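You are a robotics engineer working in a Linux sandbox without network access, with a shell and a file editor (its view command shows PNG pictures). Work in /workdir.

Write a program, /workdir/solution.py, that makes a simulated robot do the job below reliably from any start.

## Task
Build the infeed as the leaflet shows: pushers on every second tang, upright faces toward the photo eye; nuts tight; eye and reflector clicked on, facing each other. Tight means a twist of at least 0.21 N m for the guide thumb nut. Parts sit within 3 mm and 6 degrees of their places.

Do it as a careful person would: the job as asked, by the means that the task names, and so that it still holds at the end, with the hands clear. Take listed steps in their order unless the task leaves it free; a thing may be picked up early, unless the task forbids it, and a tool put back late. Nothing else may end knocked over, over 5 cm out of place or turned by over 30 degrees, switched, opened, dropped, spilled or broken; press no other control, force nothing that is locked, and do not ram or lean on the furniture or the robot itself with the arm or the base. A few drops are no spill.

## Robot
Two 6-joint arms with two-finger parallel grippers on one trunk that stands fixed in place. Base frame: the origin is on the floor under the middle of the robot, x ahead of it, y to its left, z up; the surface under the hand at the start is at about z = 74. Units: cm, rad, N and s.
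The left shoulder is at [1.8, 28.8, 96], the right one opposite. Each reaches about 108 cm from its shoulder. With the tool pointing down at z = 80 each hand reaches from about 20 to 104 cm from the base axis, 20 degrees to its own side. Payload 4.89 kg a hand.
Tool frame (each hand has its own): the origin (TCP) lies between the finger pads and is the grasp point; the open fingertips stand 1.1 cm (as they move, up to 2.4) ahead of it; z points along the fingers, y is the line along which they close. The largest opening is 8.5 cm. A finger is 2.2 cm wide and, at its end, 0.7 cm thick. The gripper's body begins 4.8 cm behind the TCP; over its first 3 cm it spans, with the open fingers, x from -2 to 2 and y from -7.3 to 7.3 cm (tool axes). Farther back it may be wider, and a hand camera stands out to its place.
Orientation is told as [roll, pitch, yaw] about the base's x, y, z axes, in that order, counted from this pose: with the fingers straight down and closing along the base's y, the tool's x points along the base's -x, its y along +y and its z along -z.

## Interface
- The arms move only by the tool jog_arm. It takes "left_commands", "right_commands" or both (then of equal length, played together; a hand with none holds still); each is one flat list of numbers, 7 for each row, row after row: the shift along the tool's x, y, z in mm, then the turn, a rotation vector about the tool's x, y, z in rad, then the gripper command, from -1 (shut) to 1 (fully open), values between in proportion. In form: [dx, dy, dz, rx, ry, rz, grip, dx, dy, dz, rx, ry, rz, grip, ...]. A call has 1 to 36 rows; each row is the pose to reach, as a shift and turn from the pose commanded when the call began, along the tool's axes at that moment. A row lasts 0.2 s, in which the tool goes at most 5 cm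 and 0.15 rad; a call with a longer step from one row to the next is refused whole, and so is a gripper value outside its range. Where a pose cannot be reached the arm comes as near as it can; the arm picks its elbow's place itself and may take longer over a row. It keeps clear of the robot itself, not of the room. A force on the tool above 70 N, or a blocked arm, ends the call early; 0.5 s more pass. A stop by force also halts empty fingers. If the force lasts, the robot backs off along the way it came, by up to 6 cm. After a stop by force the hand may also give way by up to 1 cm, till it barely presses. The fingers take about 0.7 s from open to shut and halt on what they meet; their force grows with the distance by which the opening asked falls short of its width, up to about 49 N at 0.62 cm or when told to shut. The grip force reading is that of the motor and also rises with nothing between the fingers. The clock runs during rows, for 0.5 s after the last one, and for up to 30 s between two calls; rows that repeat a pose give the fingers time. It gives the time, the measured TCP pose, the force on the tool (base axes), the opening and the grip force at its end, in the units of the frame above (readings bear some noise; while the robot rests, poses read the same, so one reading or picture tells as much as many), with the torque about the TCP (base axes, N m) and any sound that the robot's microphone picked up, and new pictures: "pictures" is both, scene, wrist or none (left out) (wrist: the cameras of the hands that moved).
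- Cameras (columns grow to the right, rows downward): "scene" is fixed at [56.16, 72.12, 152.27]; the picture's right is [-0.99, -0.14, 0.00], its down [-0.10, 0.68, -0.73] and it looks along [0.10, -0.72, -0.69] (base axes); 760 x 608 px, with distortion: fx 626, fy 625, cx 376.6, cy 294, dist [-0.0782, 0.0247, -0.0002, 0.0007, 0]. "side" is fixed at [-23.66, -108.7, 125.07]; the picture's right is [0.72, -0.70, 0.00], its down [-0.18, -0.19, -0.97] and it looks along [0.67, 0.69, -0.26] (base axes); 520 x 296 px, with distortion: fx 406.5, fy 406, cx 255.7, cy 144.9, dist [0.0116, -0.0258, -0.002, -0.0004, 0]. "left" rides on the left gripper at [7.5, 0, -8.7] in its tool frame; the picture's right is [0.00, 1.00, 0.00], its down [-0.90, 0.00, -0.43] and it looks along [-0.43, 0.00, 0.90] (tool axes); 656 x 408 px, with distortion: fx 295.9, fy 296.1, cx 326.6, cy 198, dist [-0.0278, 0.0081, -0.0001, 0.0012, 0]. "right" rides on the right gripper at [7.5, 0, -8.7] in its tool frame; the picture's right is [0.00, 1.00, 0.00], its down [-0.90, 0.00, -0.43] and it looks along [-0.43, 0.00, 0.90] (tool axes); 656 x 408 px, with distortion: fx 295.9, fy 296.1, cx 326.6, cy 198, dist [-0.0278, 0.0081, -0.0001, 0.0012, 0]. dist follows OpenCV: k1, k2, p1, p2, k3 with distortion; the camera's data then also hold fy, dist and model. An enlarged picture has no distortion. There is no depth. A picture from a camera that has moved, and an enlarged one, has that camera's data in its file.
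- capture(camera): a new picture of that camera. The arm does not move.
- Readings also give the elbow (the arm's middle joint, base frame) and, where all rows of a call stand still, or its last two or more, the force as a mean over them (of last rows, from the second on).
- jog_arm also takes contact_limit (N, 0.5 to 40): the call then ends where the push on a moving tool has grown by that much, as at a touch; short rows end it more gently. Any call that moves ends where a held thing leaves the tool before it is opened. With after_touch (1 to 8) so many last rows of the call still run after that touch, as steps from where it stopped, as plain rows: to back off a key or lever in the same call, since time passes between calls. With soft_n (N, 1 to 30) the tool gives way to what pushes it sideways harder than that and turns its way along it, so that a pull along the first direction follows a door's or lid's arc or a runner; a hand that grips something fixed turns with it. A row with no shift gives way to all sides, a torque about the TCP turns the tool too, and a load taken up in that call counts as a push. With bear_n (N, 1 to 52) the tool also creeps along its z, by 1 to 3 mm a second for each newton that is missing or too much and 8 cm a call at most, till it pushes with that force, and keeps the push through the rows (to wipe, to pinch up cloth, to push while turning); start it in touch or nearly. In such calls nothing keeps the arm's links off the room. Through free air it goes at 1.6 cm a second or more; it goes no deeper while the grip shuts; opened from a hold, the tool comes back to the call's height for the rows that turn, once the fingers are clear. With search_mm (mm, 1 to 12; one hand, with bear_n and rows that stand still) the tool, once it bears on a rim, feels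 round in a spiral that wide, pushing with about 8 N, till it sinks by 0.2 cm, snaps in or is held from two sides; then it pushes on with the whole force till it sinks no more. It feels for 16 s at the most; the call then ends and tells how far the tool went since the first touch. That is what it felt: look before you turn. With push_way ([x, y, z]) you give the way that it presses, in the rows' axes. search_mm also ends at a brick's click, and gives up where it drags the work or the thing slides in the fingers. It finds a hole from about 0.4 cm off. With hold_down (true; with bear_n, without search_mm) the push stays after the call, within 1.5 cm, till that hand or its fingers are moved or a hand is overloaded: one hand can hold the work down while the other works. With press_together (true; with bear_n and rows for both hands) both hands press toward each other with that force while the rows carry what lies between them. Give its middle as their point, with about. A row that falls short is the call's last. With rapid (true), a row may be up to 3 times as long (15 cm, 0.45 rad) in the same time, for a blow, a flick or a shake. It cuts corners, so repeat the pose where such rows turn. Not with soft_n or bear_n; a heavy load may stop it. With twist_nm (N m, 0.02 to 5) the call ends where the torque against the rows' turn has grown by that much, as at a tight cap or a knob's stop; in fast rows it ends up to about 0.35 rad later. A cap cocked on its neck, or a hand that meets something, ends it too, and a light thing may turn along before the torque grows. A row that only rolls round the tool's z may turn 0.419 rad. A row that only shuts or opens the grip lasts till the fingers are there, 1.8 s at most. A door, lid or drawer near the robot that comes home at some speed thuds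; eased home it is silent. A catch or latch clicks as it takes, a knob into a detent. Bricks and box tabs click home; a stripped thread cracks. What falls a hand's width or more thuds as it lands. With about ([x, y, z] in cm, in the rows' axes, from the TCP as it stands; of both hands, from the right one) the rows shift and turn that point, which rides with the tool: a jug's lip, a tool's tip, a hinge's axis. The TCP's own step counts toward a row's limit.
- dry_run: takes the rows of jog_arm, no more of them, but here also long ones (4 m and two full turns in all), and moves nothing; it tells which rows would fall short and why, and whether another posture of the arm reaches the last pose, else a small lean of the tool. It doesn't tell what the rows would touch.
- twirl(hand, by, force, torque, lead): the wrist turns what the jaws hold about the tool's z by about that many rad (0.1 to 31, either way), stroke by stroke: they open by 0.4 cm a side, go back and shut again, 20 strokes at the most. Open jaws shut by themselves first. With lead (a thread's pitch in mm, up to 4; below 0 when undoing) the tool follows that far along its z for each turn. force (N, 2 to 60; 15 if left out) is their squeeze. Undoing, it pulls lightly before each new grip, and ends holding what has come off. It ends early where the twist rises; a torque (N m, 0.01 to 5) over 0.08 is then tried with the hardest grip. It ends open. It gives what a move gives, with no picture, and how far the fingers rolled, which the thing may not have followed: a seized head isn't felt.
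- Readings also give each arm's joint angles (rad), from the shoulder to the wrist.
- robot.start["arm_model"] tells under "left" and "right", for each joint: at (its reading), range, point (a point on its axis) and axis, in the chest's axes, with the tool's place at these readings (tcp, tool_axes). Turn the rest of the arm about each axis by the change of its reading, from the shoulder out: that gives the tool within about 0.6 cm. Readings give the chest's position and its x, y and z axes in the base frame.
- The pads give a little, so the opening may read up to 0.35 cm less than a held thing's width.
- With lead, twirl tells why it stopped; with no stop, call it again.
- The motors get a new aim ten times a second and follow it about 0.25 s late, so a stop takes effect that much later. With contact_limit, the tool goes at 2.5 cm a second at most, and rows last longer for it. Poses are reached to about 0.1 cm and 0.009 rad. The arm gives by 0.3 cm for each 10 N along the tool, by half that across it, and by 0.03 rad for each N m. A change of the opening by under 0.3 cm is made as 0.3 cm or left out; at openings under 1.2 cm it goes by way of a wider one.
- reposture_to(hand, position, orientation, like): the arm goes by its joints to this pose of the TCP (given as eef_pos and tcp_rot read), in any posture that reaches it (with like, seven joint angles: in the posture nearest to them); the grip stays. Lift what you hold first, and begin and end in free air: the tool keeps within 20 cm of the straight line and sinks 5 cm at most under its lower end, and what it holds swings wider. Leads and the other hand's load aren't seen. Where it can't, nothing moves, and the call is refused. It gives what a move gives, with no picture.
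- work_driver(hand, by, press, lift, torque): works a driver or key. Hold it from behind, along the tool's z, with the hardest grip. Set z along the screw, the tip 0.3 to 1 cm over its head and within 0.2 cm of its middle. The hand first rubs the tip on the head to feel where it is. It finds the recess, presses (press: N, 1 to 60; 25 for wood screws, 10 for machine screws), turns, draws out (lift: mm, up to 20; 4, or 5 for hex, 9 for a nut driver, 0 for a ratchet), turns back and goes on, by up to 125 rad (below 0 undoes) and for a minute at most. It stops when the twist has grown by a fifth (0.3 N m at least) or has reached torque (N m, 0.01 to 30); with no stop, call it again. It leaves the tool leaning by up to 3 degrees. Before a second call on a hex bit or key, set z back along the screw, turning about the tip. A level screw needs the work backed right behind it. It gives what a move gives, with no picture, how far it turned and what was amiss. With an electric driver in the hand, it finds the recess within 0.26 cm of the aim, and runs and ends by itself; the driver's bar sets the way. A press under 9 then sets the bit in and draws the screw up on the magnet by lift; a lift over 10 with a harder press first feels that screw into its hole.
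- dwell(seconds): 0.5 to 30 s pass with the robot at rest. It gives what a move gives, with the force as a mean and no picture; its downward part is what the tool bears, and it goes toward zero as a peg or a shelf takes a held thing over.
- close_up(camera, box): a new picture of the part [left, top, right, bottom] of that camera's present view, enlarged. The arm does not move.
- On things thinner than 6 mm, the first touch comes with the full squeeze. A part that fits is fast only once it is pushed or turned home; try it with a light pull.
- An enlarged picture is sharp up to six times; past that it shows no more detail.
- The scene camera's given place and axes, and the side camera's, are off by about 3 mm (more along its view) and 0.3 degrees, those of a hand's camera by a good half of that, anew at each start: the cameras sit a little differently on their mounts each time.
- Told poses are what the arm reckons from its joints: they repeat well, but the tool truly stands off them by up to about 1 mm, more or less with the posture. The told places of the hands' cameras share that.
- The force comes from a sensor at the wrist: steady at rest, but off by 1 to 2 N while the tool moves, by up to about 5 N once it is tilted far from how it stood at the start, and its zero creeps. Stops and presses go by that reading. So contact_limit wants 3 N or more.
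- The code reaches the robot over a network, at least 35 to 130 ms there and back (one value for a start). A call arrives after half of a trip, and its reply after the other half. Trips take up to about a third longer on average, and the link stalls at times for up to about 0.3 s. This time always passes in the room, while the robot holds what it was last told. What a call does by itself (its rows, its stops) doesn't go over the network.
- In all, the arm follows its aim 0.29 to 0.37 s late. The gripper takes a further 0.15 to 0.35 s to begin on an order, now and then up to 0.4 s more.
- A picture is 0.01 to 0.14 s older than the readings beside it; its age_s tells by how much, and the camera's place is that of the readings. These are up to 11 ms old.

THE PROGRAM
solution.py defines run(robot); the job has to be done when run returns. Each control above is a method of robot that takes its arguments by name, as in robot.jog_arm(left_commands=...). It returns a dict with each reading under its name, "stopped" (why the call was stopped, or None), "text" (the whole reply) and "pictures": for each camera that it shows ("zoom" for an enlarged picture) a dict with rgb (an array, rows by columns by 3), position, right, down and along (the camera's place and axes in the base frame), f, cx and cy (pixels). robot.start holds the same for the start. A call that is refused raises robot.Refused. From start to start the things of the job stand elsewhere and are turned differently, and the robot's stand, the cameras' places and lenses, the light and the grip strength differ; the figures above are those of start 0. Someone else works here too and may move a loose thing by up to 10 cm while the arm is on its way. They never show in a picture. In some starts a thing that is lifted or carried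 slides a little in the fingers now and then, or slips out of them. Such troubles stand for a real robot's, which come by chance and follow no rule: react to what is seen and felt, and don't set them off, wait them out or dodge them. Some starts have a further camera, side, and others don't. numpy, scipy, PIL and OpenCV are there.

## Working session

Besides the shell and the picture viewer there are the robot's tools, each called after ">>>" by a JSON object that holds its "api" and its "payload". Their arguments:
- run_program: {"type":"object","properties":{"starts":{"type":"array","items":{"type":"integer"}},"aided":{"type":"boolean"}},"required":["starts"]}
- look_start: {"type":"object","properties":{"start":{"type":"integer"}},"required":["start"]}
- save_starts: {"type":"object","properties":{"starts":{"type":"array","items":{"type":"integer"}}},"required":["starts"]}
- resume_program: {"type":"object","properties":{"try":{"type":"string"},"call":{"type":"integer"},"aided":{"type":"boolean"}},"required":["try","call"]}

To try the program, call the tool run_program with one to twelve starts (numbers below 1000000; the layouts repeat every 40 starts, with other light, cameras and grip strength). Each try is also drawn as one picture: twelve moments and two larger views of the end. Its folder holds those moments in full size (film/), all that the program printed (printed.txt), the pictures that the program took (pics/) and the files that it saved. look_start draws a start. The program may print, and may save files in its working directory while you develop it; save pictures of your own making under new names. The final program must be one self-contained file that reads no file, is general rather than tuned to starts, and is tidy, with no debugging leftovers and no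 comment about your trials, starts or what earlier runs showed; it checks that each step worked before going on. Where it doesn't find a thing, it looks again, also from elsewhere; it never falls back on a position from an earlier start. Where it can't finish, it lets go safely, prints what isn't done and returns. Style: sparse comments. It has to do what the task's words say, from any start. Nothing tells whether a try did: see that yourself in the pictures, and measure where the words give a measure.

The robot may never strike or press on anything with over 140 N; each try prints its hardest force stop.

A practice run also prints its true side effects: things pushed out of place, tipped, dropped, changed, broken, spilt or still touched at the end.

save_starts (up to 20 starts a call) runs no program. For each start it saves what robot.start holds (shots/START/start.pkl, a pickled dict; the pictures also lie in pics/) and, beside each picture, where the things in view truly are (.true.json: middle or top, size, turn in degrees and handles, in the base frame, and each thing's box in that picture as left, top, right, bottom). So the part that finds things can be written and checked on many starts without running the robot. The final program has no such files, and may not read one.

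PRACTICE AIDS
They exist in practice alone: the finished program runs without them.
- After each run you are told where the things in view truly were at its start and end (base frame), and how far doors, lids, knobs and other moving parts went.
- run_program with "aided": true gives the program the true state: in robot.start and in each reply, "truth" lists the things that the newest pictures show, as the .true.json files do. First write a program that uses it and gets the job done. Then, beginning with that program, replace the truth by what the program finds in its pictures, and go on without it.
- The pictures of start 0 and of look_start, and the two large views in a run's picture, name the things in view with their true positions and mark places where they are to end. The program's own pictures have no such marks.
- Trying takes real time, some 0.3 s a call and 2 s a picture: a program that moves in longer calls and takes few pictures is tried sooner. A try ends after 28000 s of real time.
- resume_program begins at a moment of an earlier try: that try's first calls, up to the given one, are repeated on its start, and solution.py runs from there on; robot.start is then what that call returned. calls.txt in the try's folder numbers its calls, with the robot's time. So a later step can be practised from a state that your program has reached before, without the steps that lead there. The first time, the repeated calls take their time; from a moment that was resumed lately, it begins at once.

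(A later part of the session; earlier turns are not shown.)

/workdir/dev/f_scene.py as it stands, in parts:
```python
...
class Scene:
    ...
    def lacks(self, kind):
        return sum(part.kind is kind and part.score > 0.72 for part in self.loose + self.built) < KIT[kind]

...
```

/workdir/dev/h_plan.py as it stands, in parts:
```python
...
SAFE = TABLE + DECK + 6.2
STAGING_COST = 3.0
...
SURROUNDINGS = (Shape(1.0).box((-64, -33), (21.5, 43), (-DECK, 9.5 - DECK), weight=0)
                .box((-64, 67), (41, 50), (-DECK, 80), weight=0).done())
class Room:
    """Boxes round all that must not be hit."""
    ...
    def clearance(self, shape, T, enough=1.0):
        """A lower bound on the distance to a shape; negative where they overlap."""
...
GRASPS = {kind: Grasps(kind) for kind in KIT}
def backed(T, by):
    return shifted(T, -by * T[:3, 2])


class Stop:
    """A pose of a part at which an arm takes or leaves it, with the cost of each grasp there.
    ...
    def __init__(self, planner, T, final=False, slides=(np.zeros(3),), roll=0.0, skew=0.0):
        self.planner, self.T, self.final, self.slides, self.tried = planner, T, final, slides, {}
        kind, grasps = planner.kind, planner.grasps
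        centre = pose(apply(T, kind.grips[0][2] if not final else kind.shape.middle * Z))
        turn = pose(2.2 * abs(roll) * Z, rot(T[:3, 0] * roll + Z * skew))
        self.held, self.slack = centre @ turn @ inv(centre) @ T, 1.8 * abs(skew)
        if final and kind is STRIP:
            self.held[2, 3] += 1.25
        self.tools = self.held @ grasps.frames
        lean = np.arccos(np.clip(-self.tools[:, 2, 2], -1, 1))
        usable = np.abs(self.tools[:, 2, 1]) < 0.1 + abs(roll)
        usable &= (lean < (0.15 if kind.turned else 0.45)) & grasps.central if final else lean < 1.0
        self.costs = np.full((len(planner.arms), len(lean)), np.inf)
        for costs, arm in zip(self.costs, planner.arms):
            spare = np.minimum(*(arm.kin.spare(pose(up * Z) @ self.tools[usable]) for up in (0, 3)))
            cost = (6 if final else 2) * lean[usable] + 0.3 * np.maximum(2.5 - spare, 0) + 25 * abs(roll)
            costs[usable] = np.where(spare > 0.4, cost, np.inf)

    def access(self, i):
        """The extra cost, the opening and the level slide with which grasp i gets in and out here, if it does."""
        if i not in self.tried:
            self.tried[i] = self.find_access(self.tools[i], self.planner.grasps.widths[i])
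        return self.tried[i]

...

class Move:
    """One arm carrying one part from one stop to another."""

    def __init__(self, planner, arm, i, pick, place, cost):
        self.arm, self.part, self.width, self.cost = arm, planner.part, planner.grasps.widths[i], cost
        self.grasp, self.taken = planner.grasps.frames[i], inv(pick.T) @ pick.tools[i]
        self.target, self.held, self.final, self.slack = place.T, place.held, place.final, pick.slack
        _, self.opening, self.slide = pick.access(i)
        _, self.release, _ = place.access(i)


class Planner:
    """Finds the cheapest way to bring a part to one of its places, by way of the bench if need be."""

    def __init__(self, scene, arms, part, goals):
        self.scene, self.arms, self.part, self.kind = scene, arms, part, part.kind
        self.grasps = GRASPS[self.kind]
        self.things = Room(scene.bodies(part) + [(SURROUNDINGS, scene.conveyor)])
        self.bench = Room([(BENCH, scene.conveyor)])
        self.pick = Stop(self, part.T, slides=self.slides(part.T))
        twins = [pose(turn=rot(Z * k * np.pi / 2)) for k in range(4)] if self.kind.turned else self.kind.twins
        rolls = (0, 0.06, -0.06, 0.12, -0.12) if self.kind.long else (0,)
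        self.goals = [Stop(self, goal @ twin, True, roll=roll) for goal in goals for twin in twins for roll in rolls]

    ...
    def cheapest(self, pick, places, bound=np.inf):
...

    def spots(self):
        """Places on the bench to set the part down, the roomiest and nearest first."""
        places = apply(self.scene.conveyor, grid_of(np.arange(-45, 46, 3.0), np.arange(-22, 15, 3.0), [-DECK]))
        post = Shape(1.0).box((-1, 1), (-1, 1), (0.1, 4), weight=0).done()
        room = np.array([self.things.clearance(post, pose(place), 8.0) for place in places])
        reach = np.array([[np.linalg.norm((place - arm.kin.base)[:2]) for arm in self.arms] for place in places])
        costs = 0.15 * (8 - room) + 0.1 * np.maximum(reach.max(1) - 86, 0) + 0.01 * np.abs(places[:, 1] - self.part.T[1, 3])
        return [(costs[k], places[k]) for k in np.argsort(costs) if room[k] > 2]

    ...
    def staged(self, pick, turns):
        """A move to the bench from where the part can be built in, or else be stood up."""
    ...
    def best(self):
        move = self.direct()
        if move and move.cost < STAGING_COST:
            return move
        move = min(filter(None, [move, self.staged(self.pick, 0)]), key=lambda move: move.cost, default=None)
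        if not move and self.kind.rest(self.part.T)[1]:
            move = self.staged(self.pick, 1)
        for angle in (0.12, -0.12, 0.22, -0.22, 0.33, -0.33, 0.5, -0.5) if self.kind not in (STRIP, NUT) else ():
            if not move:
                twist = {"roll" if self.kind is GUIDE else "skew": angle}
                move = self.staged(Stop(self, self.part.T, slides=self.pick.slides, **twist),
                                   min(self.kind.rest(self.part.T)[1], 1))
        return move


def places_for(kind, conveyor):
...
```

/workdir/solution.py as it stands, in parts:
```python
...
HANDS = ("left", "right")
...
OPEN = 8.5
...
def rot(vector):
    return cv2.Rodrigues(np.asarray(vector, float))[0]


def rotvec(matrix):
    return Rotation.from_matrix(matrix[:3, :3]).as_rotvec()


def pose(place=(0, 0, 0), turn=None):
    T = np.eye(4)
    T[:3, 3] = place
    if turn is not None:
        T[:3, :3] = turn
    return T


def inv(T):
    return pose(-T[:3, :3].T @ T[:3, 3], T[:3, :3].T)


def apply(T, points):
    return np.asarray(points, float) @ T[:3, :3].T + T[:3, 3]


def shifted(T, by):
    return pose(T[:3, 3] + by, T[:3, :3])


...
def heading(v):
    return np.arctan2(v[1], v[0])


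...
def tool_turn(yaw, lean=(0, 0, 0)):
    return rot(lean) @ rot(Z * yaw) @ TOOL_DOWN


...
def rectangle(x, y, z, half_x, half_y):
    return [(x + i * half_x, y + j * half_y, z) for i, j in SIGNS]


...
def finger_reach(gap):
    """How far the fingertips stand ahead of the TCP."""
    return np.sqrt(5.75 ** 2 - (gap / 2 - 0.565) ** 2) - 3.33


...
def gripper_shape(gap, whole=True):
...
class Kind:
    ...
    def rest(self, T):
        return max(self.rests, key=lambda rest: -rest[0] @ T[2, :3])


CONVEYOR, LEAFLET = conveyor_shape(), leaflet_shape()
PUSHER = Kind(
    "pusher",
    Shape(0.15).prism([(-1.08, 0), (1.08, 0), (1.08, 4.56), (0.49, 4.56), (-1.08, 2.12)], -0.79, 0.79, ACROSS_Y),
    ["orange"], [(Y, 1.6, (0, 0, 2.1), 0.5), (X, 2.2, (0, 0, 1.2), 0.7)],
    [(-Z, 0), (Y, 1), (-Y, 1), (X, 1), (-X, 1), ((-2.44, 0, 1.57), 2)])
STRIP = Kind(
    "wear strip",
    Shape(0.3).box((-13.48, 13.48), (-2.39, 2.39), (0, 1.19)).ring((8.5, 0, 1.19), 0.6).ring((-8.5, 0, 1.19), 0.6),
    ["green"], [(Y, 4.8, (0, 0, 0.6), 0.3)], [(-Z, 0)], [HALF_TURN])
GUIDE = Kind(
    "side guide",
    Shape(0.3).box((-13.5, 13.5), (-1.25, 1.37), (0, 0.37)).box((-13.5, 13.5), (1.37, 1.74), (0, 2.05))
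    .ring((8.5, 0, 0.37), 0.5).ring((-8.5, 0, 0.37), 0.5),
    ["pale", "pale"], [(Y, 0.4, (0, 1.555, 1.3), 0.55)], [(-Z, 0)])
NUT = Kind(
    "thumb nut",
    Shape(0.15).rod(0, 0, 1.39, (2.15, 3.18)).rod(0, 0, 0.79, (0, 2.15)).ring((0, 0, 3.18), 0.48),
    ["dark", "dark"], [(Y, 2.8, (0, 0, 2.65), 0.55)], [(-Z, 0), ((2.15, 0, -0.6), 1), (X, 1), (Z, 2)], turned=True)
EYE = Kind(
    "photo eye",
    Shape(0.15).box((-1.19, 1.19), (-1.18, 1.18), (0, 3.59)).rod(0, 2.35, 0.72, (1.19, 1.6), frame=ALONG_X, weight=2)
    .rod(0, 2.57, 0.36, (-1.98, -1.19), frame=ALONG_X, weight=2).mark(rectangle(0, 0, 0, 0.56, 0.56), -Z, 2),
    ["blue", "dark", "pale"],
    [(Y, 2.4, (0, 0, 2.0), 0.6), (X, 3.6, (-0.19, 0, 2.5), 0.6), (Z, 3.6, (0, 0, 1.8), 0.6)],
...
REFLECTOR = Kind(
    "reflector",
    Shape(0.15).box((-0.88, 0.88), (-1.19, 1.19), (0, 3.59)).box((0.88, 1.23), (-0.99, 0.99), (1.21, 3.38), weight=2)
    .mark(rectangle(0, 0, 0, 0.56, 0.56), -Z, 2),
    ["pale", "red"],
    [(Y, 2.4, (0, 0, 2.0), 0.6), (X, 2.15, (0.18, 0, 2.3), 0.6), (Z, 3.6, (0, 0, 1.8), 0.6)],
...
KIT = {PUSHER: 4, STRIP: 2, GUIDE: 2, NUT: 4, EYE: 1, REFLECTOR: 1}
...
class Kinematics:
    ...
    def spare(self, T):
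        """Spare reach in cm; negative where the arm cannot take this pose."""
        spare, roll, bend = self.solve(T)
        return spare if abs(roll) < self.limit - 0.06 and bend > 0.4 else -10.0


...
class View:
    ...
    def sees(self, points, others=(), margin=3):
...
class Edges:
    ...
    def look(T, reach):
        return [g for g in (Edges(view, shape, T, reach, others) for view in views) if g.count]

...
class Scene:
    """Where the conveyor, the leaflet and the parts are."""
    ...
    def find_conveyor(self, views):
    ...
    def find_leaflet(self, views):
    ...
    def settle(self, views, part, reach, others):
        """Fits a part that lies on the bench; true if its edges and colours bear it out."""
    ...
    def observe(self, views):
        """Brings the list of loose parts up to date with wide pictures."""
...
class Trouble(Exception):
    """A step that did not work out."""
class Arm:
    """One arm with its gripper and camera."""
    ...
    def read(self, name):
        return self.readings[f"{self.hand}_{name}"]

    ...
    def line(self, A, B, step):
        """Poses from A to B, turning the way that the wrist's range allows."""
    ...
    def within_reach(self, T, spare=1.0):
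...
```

```bash
cd /workdir && python - <<'E'
s=open('dev/h_plan.py').read()
s=s.replace('''        self.planner, self.T, self.final, self.slides, self.tried = planner, T, final, slides, {}
''','''        self.planner, self.T, self.final, self.slides, self.tried = planner, T, final, slides, {}
        self.twist = {"roll": roll, "skew": skew}
''')
a=s.index("class Move:"); b=s.index("class Planner:")
s=s[:a]+'''class Move:
    """One arm carrying one part from one stop to another."""

    def __init__(self, planner, arm, index, pick, place, cost):
        self.arm, self.part, self.index, self.pick, self.place, self.cost = arm, planner.part, index, pick, place, cost
        self.width, self.grasp = planner.grasps.widths[index], planner.grasps.frames[index]
        _, self.opening, self.slide = pick.access(index)
        _, self.release, _ = place.access(index)


'''+s[b:]
s=s.replace('''    def __init__(self, scene, arms, part, goals):
        self.scene, self.arms, self.part, self.kind = scene, arms, part, part.kind
        self.grasps = GRASPS[self.kind]
        self.things = Room(scene.bodies(part) + [(SURROUNDINGS, scene.conveyor)])
''','''    def __init__(self, scene, arms, part, goals=(), bodies=None):
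        self.scene, self.arms, self.part, self.kind = scene, arms, part, part.kind
        self.grasps = GRASPS[self.kind]
        self.things = Room((bodies or scene.bodies(part)) + [(SURROUNDINGS, scene.conveyor)])
''')
s=s.replace('''    def spots(self):''','''    def renewed(self, move):
        """The same move for the scene as it is known now, if it still works."""
        pick = Stop(self, self.part.T, slides=self.pick.slides, **move.pick.twist)
        place = Stop(self, move.place.T, move.place.final, **move.place.twist)
        spoilt = not place.final and self.things.clearance(self.kind.shape, place.T) < 0.5
        if not spoilt and move.arm.kin.spare(pick.tools[move.index]) > 0.1 and all(
                stop.access(move.index) for stop in (pick, place)):
            return Move(self, move.arm, move.index, pick, place, move.cost)
        return None

    def spots(self):''')
s=s.replace('''        move = min(filter(None, [move, self.staged(self.pick, 0)]), key=lambda move: move.cost, default=None)
        if not move and''','''        move = min(filter(None, [move, self.staged(self.pick, 0)]), key=lambda move: move.cost, default=None)
        if not move and''')
open('dev/h_plan.py','w').write(s)
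E
cat > dev/i_task.py <<'E'
# ---------------------------------------------------------------- the job

LEAD_IN = {PUSHER: 1.63, STRIP: 2.6, GUIDE: 1.41, NUT: 1.04, EYE: 1.24, REFLECTOR: 1.24}
THREAD_PITCH = 1.25
NUT_TORQUE = 0.35


class Job:
    def __init__(self, robot):
        readings = dict(robot.start)
        self.arms = [Arm(robot, hand, readings) for hand in HANDS]
        self.scene = Scene()
        self.busy = set(self.arms)

    # ---- moving

    def travel(self, arm, goal, load=None):
        """Goes to a pose over the top of everything on the bench and clear of the leaflet."""
        for other in self.busy - {arm}:
            self.park(other)
        self.busy.add(arm)
        self.fly(arm, goal, load)

    def park(self, arm):
        self.busy.discard(arm)
        self.fly(arm, pose((52, arm.side * 55, 104), tool_turn(0)))

    def fly(self, arm, goal, load=None):
        bodies = [(gripper_shape(round(max(arm.gap, arm.opening), 1)), np.eye(4))] + ([load] if load else [])
        tall = self.scene.leaflet is not None and Room([(LEAFLET, self.scene.leaflet), (SURROUNDINGS, self.scene.conveyor)])

        def safe(T):
            lowest = min(apply(T @ H, shape.corners)[:, 2].min() for shape, H in bodies)
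            T = arm.within_reach(shifted(T, Z * max(SAFE - lowest, 0)), 0.3)
            for _ in range(30 if tall else 0):
                if min(tall.clearance(shape, T @ H) for shape, H in bodies) > 0.9:
                    break
                T = shifted(T, -0.7 * X)
            return T

        start = safe(arm.aim)
        rise = [arm.within_reach(shifted(arm.aim, up * Z), 0.1) for up in np.arange(2.5, start[2, 3] - arm.aim[2, 3], 2.5)]
        stopped = arm.move(*rise, start, *map(safe, arm.line(start, safe(goal), 4.2)), step=4.8, hold=1)
        if stopped:
            raise Trouble(f"the {arm.hand} arm was stopped on its way: {stopped}")

    def retreat(self, arm):
        """Draws the open fingers back along their length."""
        arm.move(*(arm.within_reach(backed(arm.aim, by), 0.1) for by in (2.5, 5, 7.5)))

    # ---- looking

    def survey(self):
        scene, views = self.scene, {arm: [] for arm in self.arms}
        for spots in (((76, 58), (80, 32), (76, 8)), ((66, 44), (70, 18), (66, -6))):
            for arm in self.arms:
                for x, y in spots:
                    self.travel(arm, pose((x, arm.side * y, 104), tool_turn(-arm.side * np.pi / 2)))
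                    views[arm].append(arm.view())
            if scene.find_conveyor(sum(views.values(), [])):
                break
        else:
            raise Trouble("the conveyor was not found")
        scene.find_leaflet(sum(views.values(), []))
        places = [self.calibrate(arm, views[arm]) for arm in self.arms[::-1]]
        scene.conveyor = pose(np.mean(places, 0)[:3, 3], rot(Z * np.mean([heading(T[:, 0]) for T in places])))
        scene.find_leaflet(sum(views.values(), []))
        scene.observe(sum(views.values(), []))

    def calibrate(self, arm, views):
        conveyor = self.scene.conveyor
        for height in (15, 13, 17):
            looks = []
            for way in (arm.side, -arm.side):
                self.travel(arm, pose(apply(conveyor, (1.7 - 3 * way, 0, height)), tool_turn(-way * np.pi / 2)))
                ends = (apply(conveyor, rectangle(x, 0, 1, 5, 5)) for x in (-9, 12))
                looks.append([arm.view()] + [arm.view(end, 0) for end in ends])
            arm.correction, T, score = calibrate(looks, CONVEYOR, conveyor)
            if score > 0.6:
                views += [look[0] for look in looks]
                for view in views:
                    view.T = view.told @ arm.correction
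                return T
        raise Trouble(f"the {arm.hand} camera could not be set against the conveyor")

    def search(self, kind):
        """Looks over the bench from close by until all parts of a sort are known."""
        scene = self.scene
        spots = [apply(scene.conveyor, (x, y, 18)) for x in (-8, 10, 28, 48, -28, -48) for y in (-15, 9)]
        for spot in spots:
            arm = min(self.arms, key=lambda arm: np.linalg.norm(arm.kin.base - spot))
            self.travel(arm, pose(spot, tool_turn(-arm.side * np.pi / 2)))
            scene.observe([arm.view()])
            if not scene.lacks(kind):
                return

    def inspect(self, arm, part, view):
        """Measures a loose part from above; false if it is no longer where it was."""
        scene = self.scene
        scene.observe([view])
        found = [other for other in scene.loose if other.kind is part.kind and any(
            np.linalg.norm(apply(other.T @ twin, part.kind.shape.corners) - apply(part.T, part.kind.shape.corners),
                           axis=1).max() < 1.2 for twin in part.kind.twins)]
        if not found:
            return False
        scene.loose[scene.loose.index(found[0])] = part
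        shape = part.kind.shape
        points = apply(part.T, shape.corners)
        if part.kind.long:
            points = points[[]] if False else apply(part.T, rectangle(0, 0, 1, 2, 3))
            hole = max((apply(part.T, rectangle(x, 0, 1, 5.5, 2.5)) for x in (-8.5, 8.5)),
                       key=lambda points: view.sees(points).sum())
            points = hole
        found = scene.settle([arm.view(points), view], part, 0.8 if part.kind.long else 0.4, scene.bodies(part))
        if found.score < 0.6:
            scene.loose.remove(part)
            return False
        part.T, part.score = found.T, found.score
        return True

    def sight_in_hand(self, arm, kind, H, views):
        """The pose of the held part in the tool's frame; it may have slid along the pads."""
        tool, others = arm.tool, self.scene.bodies()
        frame = tool @ pose((0, 0, finger_reach(arm.gap) - 0.8))
        turn = 0.5 / kind.shape.radius
        best, score, _ = fit(views, kind.shape, tool @ H, (0.25, 0.12, 0, 0, 0, 0.015 * kind.long), others, frame)
        for scale in (1, 3):
            T, slid_score, _ = fit(views, kind.shape, tool @ H, (0.45 * scale, 0.1, 0.45 * scale, 0, turn * scale, 0),
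                                   others, frame)
            if slid_score > score + 0.04:
                best, score = T, slid_score
            if score > 0.6:
                break
        if score < 0.4:
            raise Trouble(f"the {kind.name} is not seen between the fingers")
        return inv(tool) @ best

    # ---- handling

    def take(self, move):
        """Looks at the part from close by and grips it. Gives the move as it then stands, or None if it is off."""
        arm, part, scene = move.arm, move.part, self.scene
        tool = move.pick.tools[move.index]
        arm.opening = OPEN
        self.travel(arm, backed(tool, min((SAFE - tool[2, 3] + 1.5) / -tool[2, 2], 12)))
        if not self.inspect(arm, part, arm.view()):
            return None
        move = Planner(scene, self.arms, part).renewed(move)
        if not move:
            return None
        tool = move.pick.tools[move.index]
        arm.move(arm.within_reach(backed(tool, 7), 0.1), opening=move.opening, hold=3)
        if arm.move(arm.within_reach(backed(tool, 3.5), 0.1), tool, step=1.0, hold=1, contact_limit=8):
            raise Trouble(f"the fingers met something on the way to the {part.kind.name}")
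        arm.grip(0)
        if not max(move.width - 0.55, 0.04) < arm.gap < move.width + 0.3 + move.pick.slack:
            raise Trouble(f"the {part.kind.name} is not held as it should be")
        scene.loose.remove(part)
        return move

    def bring(self, move):
        """Lifts the part and holds it over its place. Gives its pose in the tool's frame."""
        arm, kind, H = move.arm, move.part.kind, inv(move.grasp)
        clear = [shifted(arm.aim, move.slide * t + up * Z) for t, up in ((0, 0.3), (1, 0.3), (1, 3))]
        if arm.move(*clear, step=1.0, contact_limit=15):
            raise Trouble(f"the {kind.name} did not come up freely")
        self.fly(arm, move.place.held @ move.grasp, (kind.shape, H))
        return H

    def held_views(self, arm, kind, H):
        if not kind.long:
            return [arm.view(apply(arm.tool @ H, kind.shape.corners), 1.2)]
        return [arm.view()]

    def set_down(self, move, H):
        arm, part, scene = move.arm, move.part, self.scene
        H = self.sight_in_hand(arm, part.kind, H, self.held_views(arm, part.kind, H))
        tool = move.place.held @ inv(H)
        arm.move(arm.within_reach(shifted(tool, 5.5 * Z), 0.1))
        arm.move(shifted(tool, 1.0 * Z), shifted(tool, -0.5 * Z), step=0.25, contact_limit=4)
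        part.T = move.place.T
        scene.loose.append(part)
        arm.grip(move.release)
        self.retreat(arm)

    def line_up(self, move, H, height):
        """Holds the part so high over its place, by what the camera sees of both. Gives the tool's pose at the place."""
        arm, kind, scene = move.arm, move.part.kind, self.scene
        view = arm.view()
        H = self.sight_in_hand(arm, kind, H, [view] if kind.long else self.held_views(arm, kind, H))
        others = [part.body for part in scene.built + scene.loose] + [(kind.shape, arm.tool @ H)]
        seen, score, _ = fit([view], CONVEYOR, scene.conveyor, (0.2, 0.2, 0.1, 0, 0, 0), others)
        tool = (seen @ inv(scene.conveyor) if score > 0.5 else np.eye(4)) @ move.place.held @ inv(H)
        if arm.move(arm.within_reach(shifted(tool, height * Z), 0.1), step=1.0, hold=1, contact_limit=8):
            raise Trouble(f"the {kind.name} met something over its place")
        return tool, H

    def build_in(self, move, H):
        arm, part, scene = move.arm, move.part, self.scene
        kind = part.kind
        top = move.place.T[2, 3] + LEAD_IN[kind] - move.place.held[2, 3]
        _, H = self.line_up(move, H, SAFE - move.place.held[2, 3] - 1.2)
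        _, H = self.line_up(move, H, top + 0.7)
        tool, H = self.line_up(move, H, top + 0.4)
        arm.move(shifted(tool, -0.15 * Z * (kind is not STRIP)), step=0.2, contact_limit=8)
        print("LEFT", arm.tool[2, 3] - tool[2, 3])
        if kind is NUT:
            for _ in range(6):
                reply = arm.call("twirl", hand=arm.hand, by=31, force=20, torque=NUT_TORQUE, lead=THREAD_PITCH)
                if reply["stopped"]:
                    break
        elif kind in (EYE, REFLECTOR):
            arm.move(hold=15, bear_n=45)
            print("LEFT", arm.tool[2, 3] - tool[2, 3])
        arm.grip(move.release)
        self.retreat(arm)
        part.T = move.place.T
        scene.built.append(part)

    def carry_out(self, move):
        move = self.take(move)
        if move:
            H = self.bring(move)
            if move.place.final:
                self.build_in(move, H)
            else:
                self.set_down(move, H)

    # ---- the order of work

    def open_places(self, kind):
        return [T for T in places_for(kind, self.scene.conveyor)
                if all(part.kind is not kind or np.linalg.norm((part.T - T)[:3, 3]) > 1 for part in self.scene.built)]

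    def shut_in(self, part):
        """Whether the finished infeed would leave no way to take this part."""
        scene = self.scene
        finished = [(kind.shape, T) for kind in KIT for T in places_for(kind, scene.conveyor)]
        planner = Planner(scene, self.arms, part, bodies=finished + [(CONVEYOR, scene.conveyor)])
        return not planner.cheapest(planner.pick, [planner.pick])

    def next_move(self, kind):
        scene = self.scene
        for part in scene.loose:
            if part.kind is not PUSHER and np.linalg.norm(apply(inv(scene.conveyor), part.middle)[:2] / [24, 13]) < 1 \
                    and self.shut_in(part):
                planner = Planner(scene, self.arms, part, self.open_places(part.kind))
                move = planner.staged(planner.pick, min(part.kind.rest(part.T)[1], 1))
                if move:
                    return move
        planners = [Planner(scene, self.arms, part, self.open_places(kind)) for part in scene.loose if part.kind is kind]
        moves = [move for move in map(Planner.direct, planners) if move and move.cost < STAGING_COST]
        moves = moves or list(filter(None, map(Planner.best, planners)))
        return min(moves, key=lambda move: move.cost + 0.4 * (move.arm not in self.busy), default=None)

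    def build(self):
        self.survey()
        for kind in KIT:
            for _ in range(4 * KIT[kind] + 6):
                if not self.open_places(kind):
                    break
                move = self.next_move(kind)
                if move:
                    self.carry_out(move)
                else:
                    self.search(kind)


def run(robot):
    job = Job(robot)
    try:
        job.build()
    except Trouble as trouble:
        print("Not done:", trouble)
    for arm in list(job.busy):
        job.park(arm)
E
cat > dev/z_debug.py <<'E'


# ================= dev-only hooks
import pickle, time, os
np.set_printoptions(precision=2, suppress=True, linewidth=200)
LOG = {"views": [], "n": 0}
def _pack(v):
    d = dict(v.__dict__); d['rgb'] = cv2.imencode('.png', d['rgb'].astype(np.uint8))[1]; d['blockers'] = [(getattr(v, 'gap', 8.5), T) for _, T in v.blockers]; return d
_view = Arm.view
def view(self, *a, **k):
    v = _view(self, *a, **k); LOG['n'] += 1; v.id = len(LOG['views']); v.gap = round(min(self.gap, OPEN), 1); v.hand = self.hand
    LOG['views'].append(v); return v
Arm.view = view
_call = Arm.call
def call(self, control, aim=None, **k):
    r = _call(self, control, aim, **k); LOG['n'] += 1
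    extra = [l for l in r['text'].split('\n') if not l.startswith(('left_', 'right_', 'time_s', 'chest')) and l.strip()]
    opts = {a: b for a, b in k.items() if not a.endswith('commands')}
    if r['stopped'] or control != 'jog_arm' or 'bear_n' in k or any('sound' in l.lower() for l in extra):
        print(f"   #{LOG['n']} {control} {opts} tcp {self.tool[:3, 3]} F {np.array(self.read('force'))} gap {self.gap} stopped={r['stopped']!r} {' | '.join(extra)[:420]}")
    return r
Arm.call = call
_grip = Arm.grip
def grip(self, o):
    _grip(self, o); print(f"   #{LOG['n']} grip {o:.1f} -> gap {self.gap} {self.read('finger_force')} F {np.array(self.read('force'))}")
Arm.grip = grip
_fit = fit
FITS = []
def fit(views, shape, T, freedom, others=(), frame=None):
    r = _fit(views, shape, T, freedom, others, frame)
    import sys
    who = sys._getframe(1).f_code.co_name
    if who == 'settle': who = sys._getframe(2).f_code.co_name
    if who not in ('observe', 'find_small', 'find_long', 'find_nuts', '<listcomp>', 'calibrate', 'find_conveyor', 'find_leaflet') and not who.startswith('find_'):
        F = pose(apply(T, shape.middle)) if frame is None else frame
        D = inv(F) @ r[0] @ inv(T) @ F
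        name = next((k.name for k in KIT if k.shape is shape), 'conveyor')
        print(f"     fit {who} {name} v{[v.id for v in views]} d{D[:3, 3]} r{np.degrees(rotvec(D)).round(1)} s{r[1]:.2f} n{r[2]}")
        FITS.append((who, name, [v.id for v in views], T, r[0], r[1], frame, [(next((k.name for k in KIT if k.shape is s), 'conveyor' if s is CONVEYOR else 'leaflet'), U) for s, U in others]))
    return r
_carry = Job.carry_out
def carry_out(self, m):
    lean = lambda T: int(round(np.degrees(np.arccos(min(-T[2, 2], 1)))))
    print(f"#{LOG['n']} t{time.time() - LOG['t0']:.0f} MOVE {m.part.kind.name} {m.arm.hand} {m.part.middle} s{m.part.score:.2f} -> {m.place.T[:3, 3]} {'final' if m.place.final else 'staging'} w{m.width} open{m.opening:.1f} lean {lean(m.pick.tools[m.index])},{lean(m.place.tools[m.index])} slide {m.slide} cost {m.cost:.1f}")
    LOG.setdefault('states', {})[LOG['n']] = _state(self)
    return _carry(self, m)
Job.carry_out = carry_out
def _state(job):
    P = lambda ps: [(p.kind.name, p.T, p.score) for p in ps]
    s = job.scene
    return dict(conveyor=s.conveyor, leaflet=s.leaflet, bench=s.bench, loose=P(s.loose), built=P(s.built), corr=[a.correction for a in job.arms], mount=[a.mount for a in job.arms], aim=[a.aim for a in job.arms], opening=[a.opening for a in job.arms], busy=[a in job.busy for a in job.arms])
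_run = run
def run(robot):
    LOG['t0'] = time.time()
    try:
        _run(robot)
    finally:
        print('real time', round(time.time() - LOG['t0']), 'cpu', round(time.process_time()))
        pickle.dump({'views': [_pack(v) for v in LOG['views']], 'fits': FITS, 'states': LOG.get('states')}, open('log.pkl', 'wb'))
E
cat > tmp/mk.sh <<'E'
#!/bin/bash
cd /workdir; cat dev/[a-i]_*.py dev/z_debug.py > solution.py; python -c "import solution"
E
chmod +x tmp/mk.sh; tmp/mk.sh
```

```text
(no output)
```

>>> {"api": "run_program", "payload": {"starts": [0]}}

```text
start 0: the program ran to its end; ended at 250 s after 141 calls; force stops 0; side effects: none; picture: runs/010_start0/film.png
truly, at the start (base frame, cm): chain pusher middle [62.6, -3.7, 76.3], turned 34.0 degrees; chain pusher middle [57.1, 7.7, 76.3], turned 16.0 degrees; chain pusher middle [61.2, -15.4, 76.3], turned 132.0 degrees; chain pusher middle [58.4, -9.0, 76.3], turned 151.0 degrees; wear strip middle [70.2, 20.1, 74.6], turned -11.0 degrees; side guide middle [73.1, -23.5, 75.0], turned 166.0 degrees; wear strip middle [77.7, 31.3, 74.6], turned 173.0 degrees; side guide middle [65.4, -31.5, 75.0], turned -1.0 degrees; guide thumb nut middle [62.5, 1.8, 75.6], turned -24.0 degrees; guide thumb nut middle [91.3, -33.7, 75.6], turned 9.0 degrees; guide thumb nut middle [56.1, -38.4, 75.6], turned 169.0 degrees; guide thumb nut middle [54.0, -22.1, 75.6], turned 52.0 degrees; photo eye middle [73.0, -52.1, 75.2], turned -130.0 degrees; reflector middle [77.5, -41.4, 75.1], turned 175.0 degrees
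truly, at the end (base frame, cm): chain pusher middle [74.0, -7.2, 80.5], turned -90.0 degrees; chain pusher middle [74.0, -14.8, 80.5], turned -90.0 degrees; chain pusher middle [73.9, 3.0, 80.0], turned -91.0 degrees; chain pusher middle [74.0, 8.1, 80.5], turned -90.0 degrees; wear strip middle [70.5, -3.3, 79.1], turned 90.0 degrees; side guide middle [73.1, -23.5, 75.0], turned 166.0 degrees; wear strip middle [69.8, 25.4, 74.6], turned 173.0 degrees; side guide middle [65.4, -31.5, 75.0], turned -1.0 degrees; guide thumb nut middle [62.5, 1.8, 75.6], turned -24.0 degrees; guide thumb nut middle [91.3, -33.7, 75.6], turned 9.0 degrees; guide thumb nut middle [56.1, -38.4, 75.6], turned 169.0 degrees; guide thumb nut middle [54.0, -22.1, 75.6], turned 52.0 degrees; photo eye middle [73.0, -52.1, 75.2], turned -130.0 degrees; reflector middle [77.5, -41.4, 75.1], turned 175.0 degrees
 t146 MOVE pusher right [62.65 -3.71 76.28] s1.12 -> [74.01 -7.12 78.18] final w1.6 open3.2 lean 0,0 slide [0. 0. 0.] cost 0.0
     fit inspect pusher v[43, 42] d[ 0.04 -0.    0.  ] r[0.  0.  0.4] s0.82 n208
   #102 grip 0.0 -> gap 1.61 49.2 F [0.4 0.  0.5]
     fit sight_in_hand pusher v[45] d[ 0.05 -0.05 -0.  ] r[-0.  0.  0.] s0.87 n50
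     fit sight_in_hand pusher v[45] d[-0.03 -0.06  0.16] r[0.  0.2 0. ] s0.89 n41
     fit line_up conveyor v[44] d[-0.04 -0.06 -0.09] r[0. 0. 0.] s0.75 n351
     fit sight_in_hand pusher v[47] d[-0.04  0.02  0.  ] r[-0.  0.  0.] s0.87 n42
     fit sight_in_hand pusher v[47] d[-0.1   0.02  0.1 ] r[ 0.   0.6 -0. ] s0.88 n41
     fit line_up conveyor v[46] d[-0.04 -0.    0.  ] r[0. 0. 0.] s0.80 n322
     fit sight_in_hand pusher v[49] d[ 0.02 -0.   -0.  ] r[-0.  0.  0.] s0.84 n42
     fit sight_in_hand pusher v[49] d[ 0.3   0.04 -0.47] r[-0.  -1.5 -0. ] s0.82 n54
     fit line_up conveyor v[48] d[-0.06 -0.   -0.  ] r[0. 0. 0.] s0.81 n253
LEFT 0.06631330015018477
   #115 grip 3.2 -> gap 3.2 0.0 F [ 0.4 -0.3  0.2]
#116 t180 MOVE wear strip right [70.23 20.17 74.59] s1.08 -> [70.51 -3.31 78.4 ] final w4.8 open6.4 lean 0,0 slide [0. 0. 0.] cost 0.0
     fit inspect wear strip v[51, 50] d[ 0.03 -0.07  0.  ] r[0.  0.  0.2] s0.74 n340
   #122 grip 0.0 -> gap 4.81 48.6 F [ 0.2  0.5 -0.1]
     fit sight_in_hand wear strip v[52] d[ 0.08 -0.04  0.  ] r[ 0.   0.  -0.1] s0.83 n72
     fit sight_in_hand wear strip v[52] d[ 0.07 -0.06 -0.02] r[0.  0.3 0. ] s0.85 n72
     fit line_up conveyor v[52] d[ 0.06  0.   -0.02] r[0. 0. 0.] s0.68 n128
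     fit sight_in_hand wear strip v[53] d[-0.  0. -0.] r[-0.  -0.  -0.1] s0.85 n72
     fit sight_in_hand wear strip v[53] d[-0.   -0.    0.01] r[-0.   0.2 -0. ] s0.84 n72
     fit line_up conveyor v[53] d[ 0.05  0.01 -0.03] r[0. 0. 0.] s0.81 n143
     fit sight_in_hand wear strip v[54] d[-0.    0.03 -0.  ] r[0. 0. 0.] s0.82 n72
     fit sight_in_hand wear strip v[54] d[-0.    0.03  0.02] r[ 0.   0.4 -0. ] s0.82 n71
     fit line_up conveyor v[54] d[ 0.04 -0.02 -0.03] r[0. 0. 0.] s0.73 n175
LEFT -0.06074370805693263
   #132 grip 6.4 -> gap 6.45 0.0 F [0.8 0.7 0.6]
#133 t204 MOVE wear strip left [77.68 31.42 74.59] s1.07 -> [77.51 -3.31 78.4 ] final w4.8 open6.4 lean 0,0 slide [0. 0. 0.] cost 0.0
     fit inspect wear strip v[56, 55] d[ 0.05 -0.1   0.  ] r[0.  0.  0.1] s0.71 n338
   #140 grip 0.0 -> gap 0.0 38.3 F [-0.2 -0.5  0. ]
Not done: the wear strip is not held as it should be
real time 217 cpu 14
```

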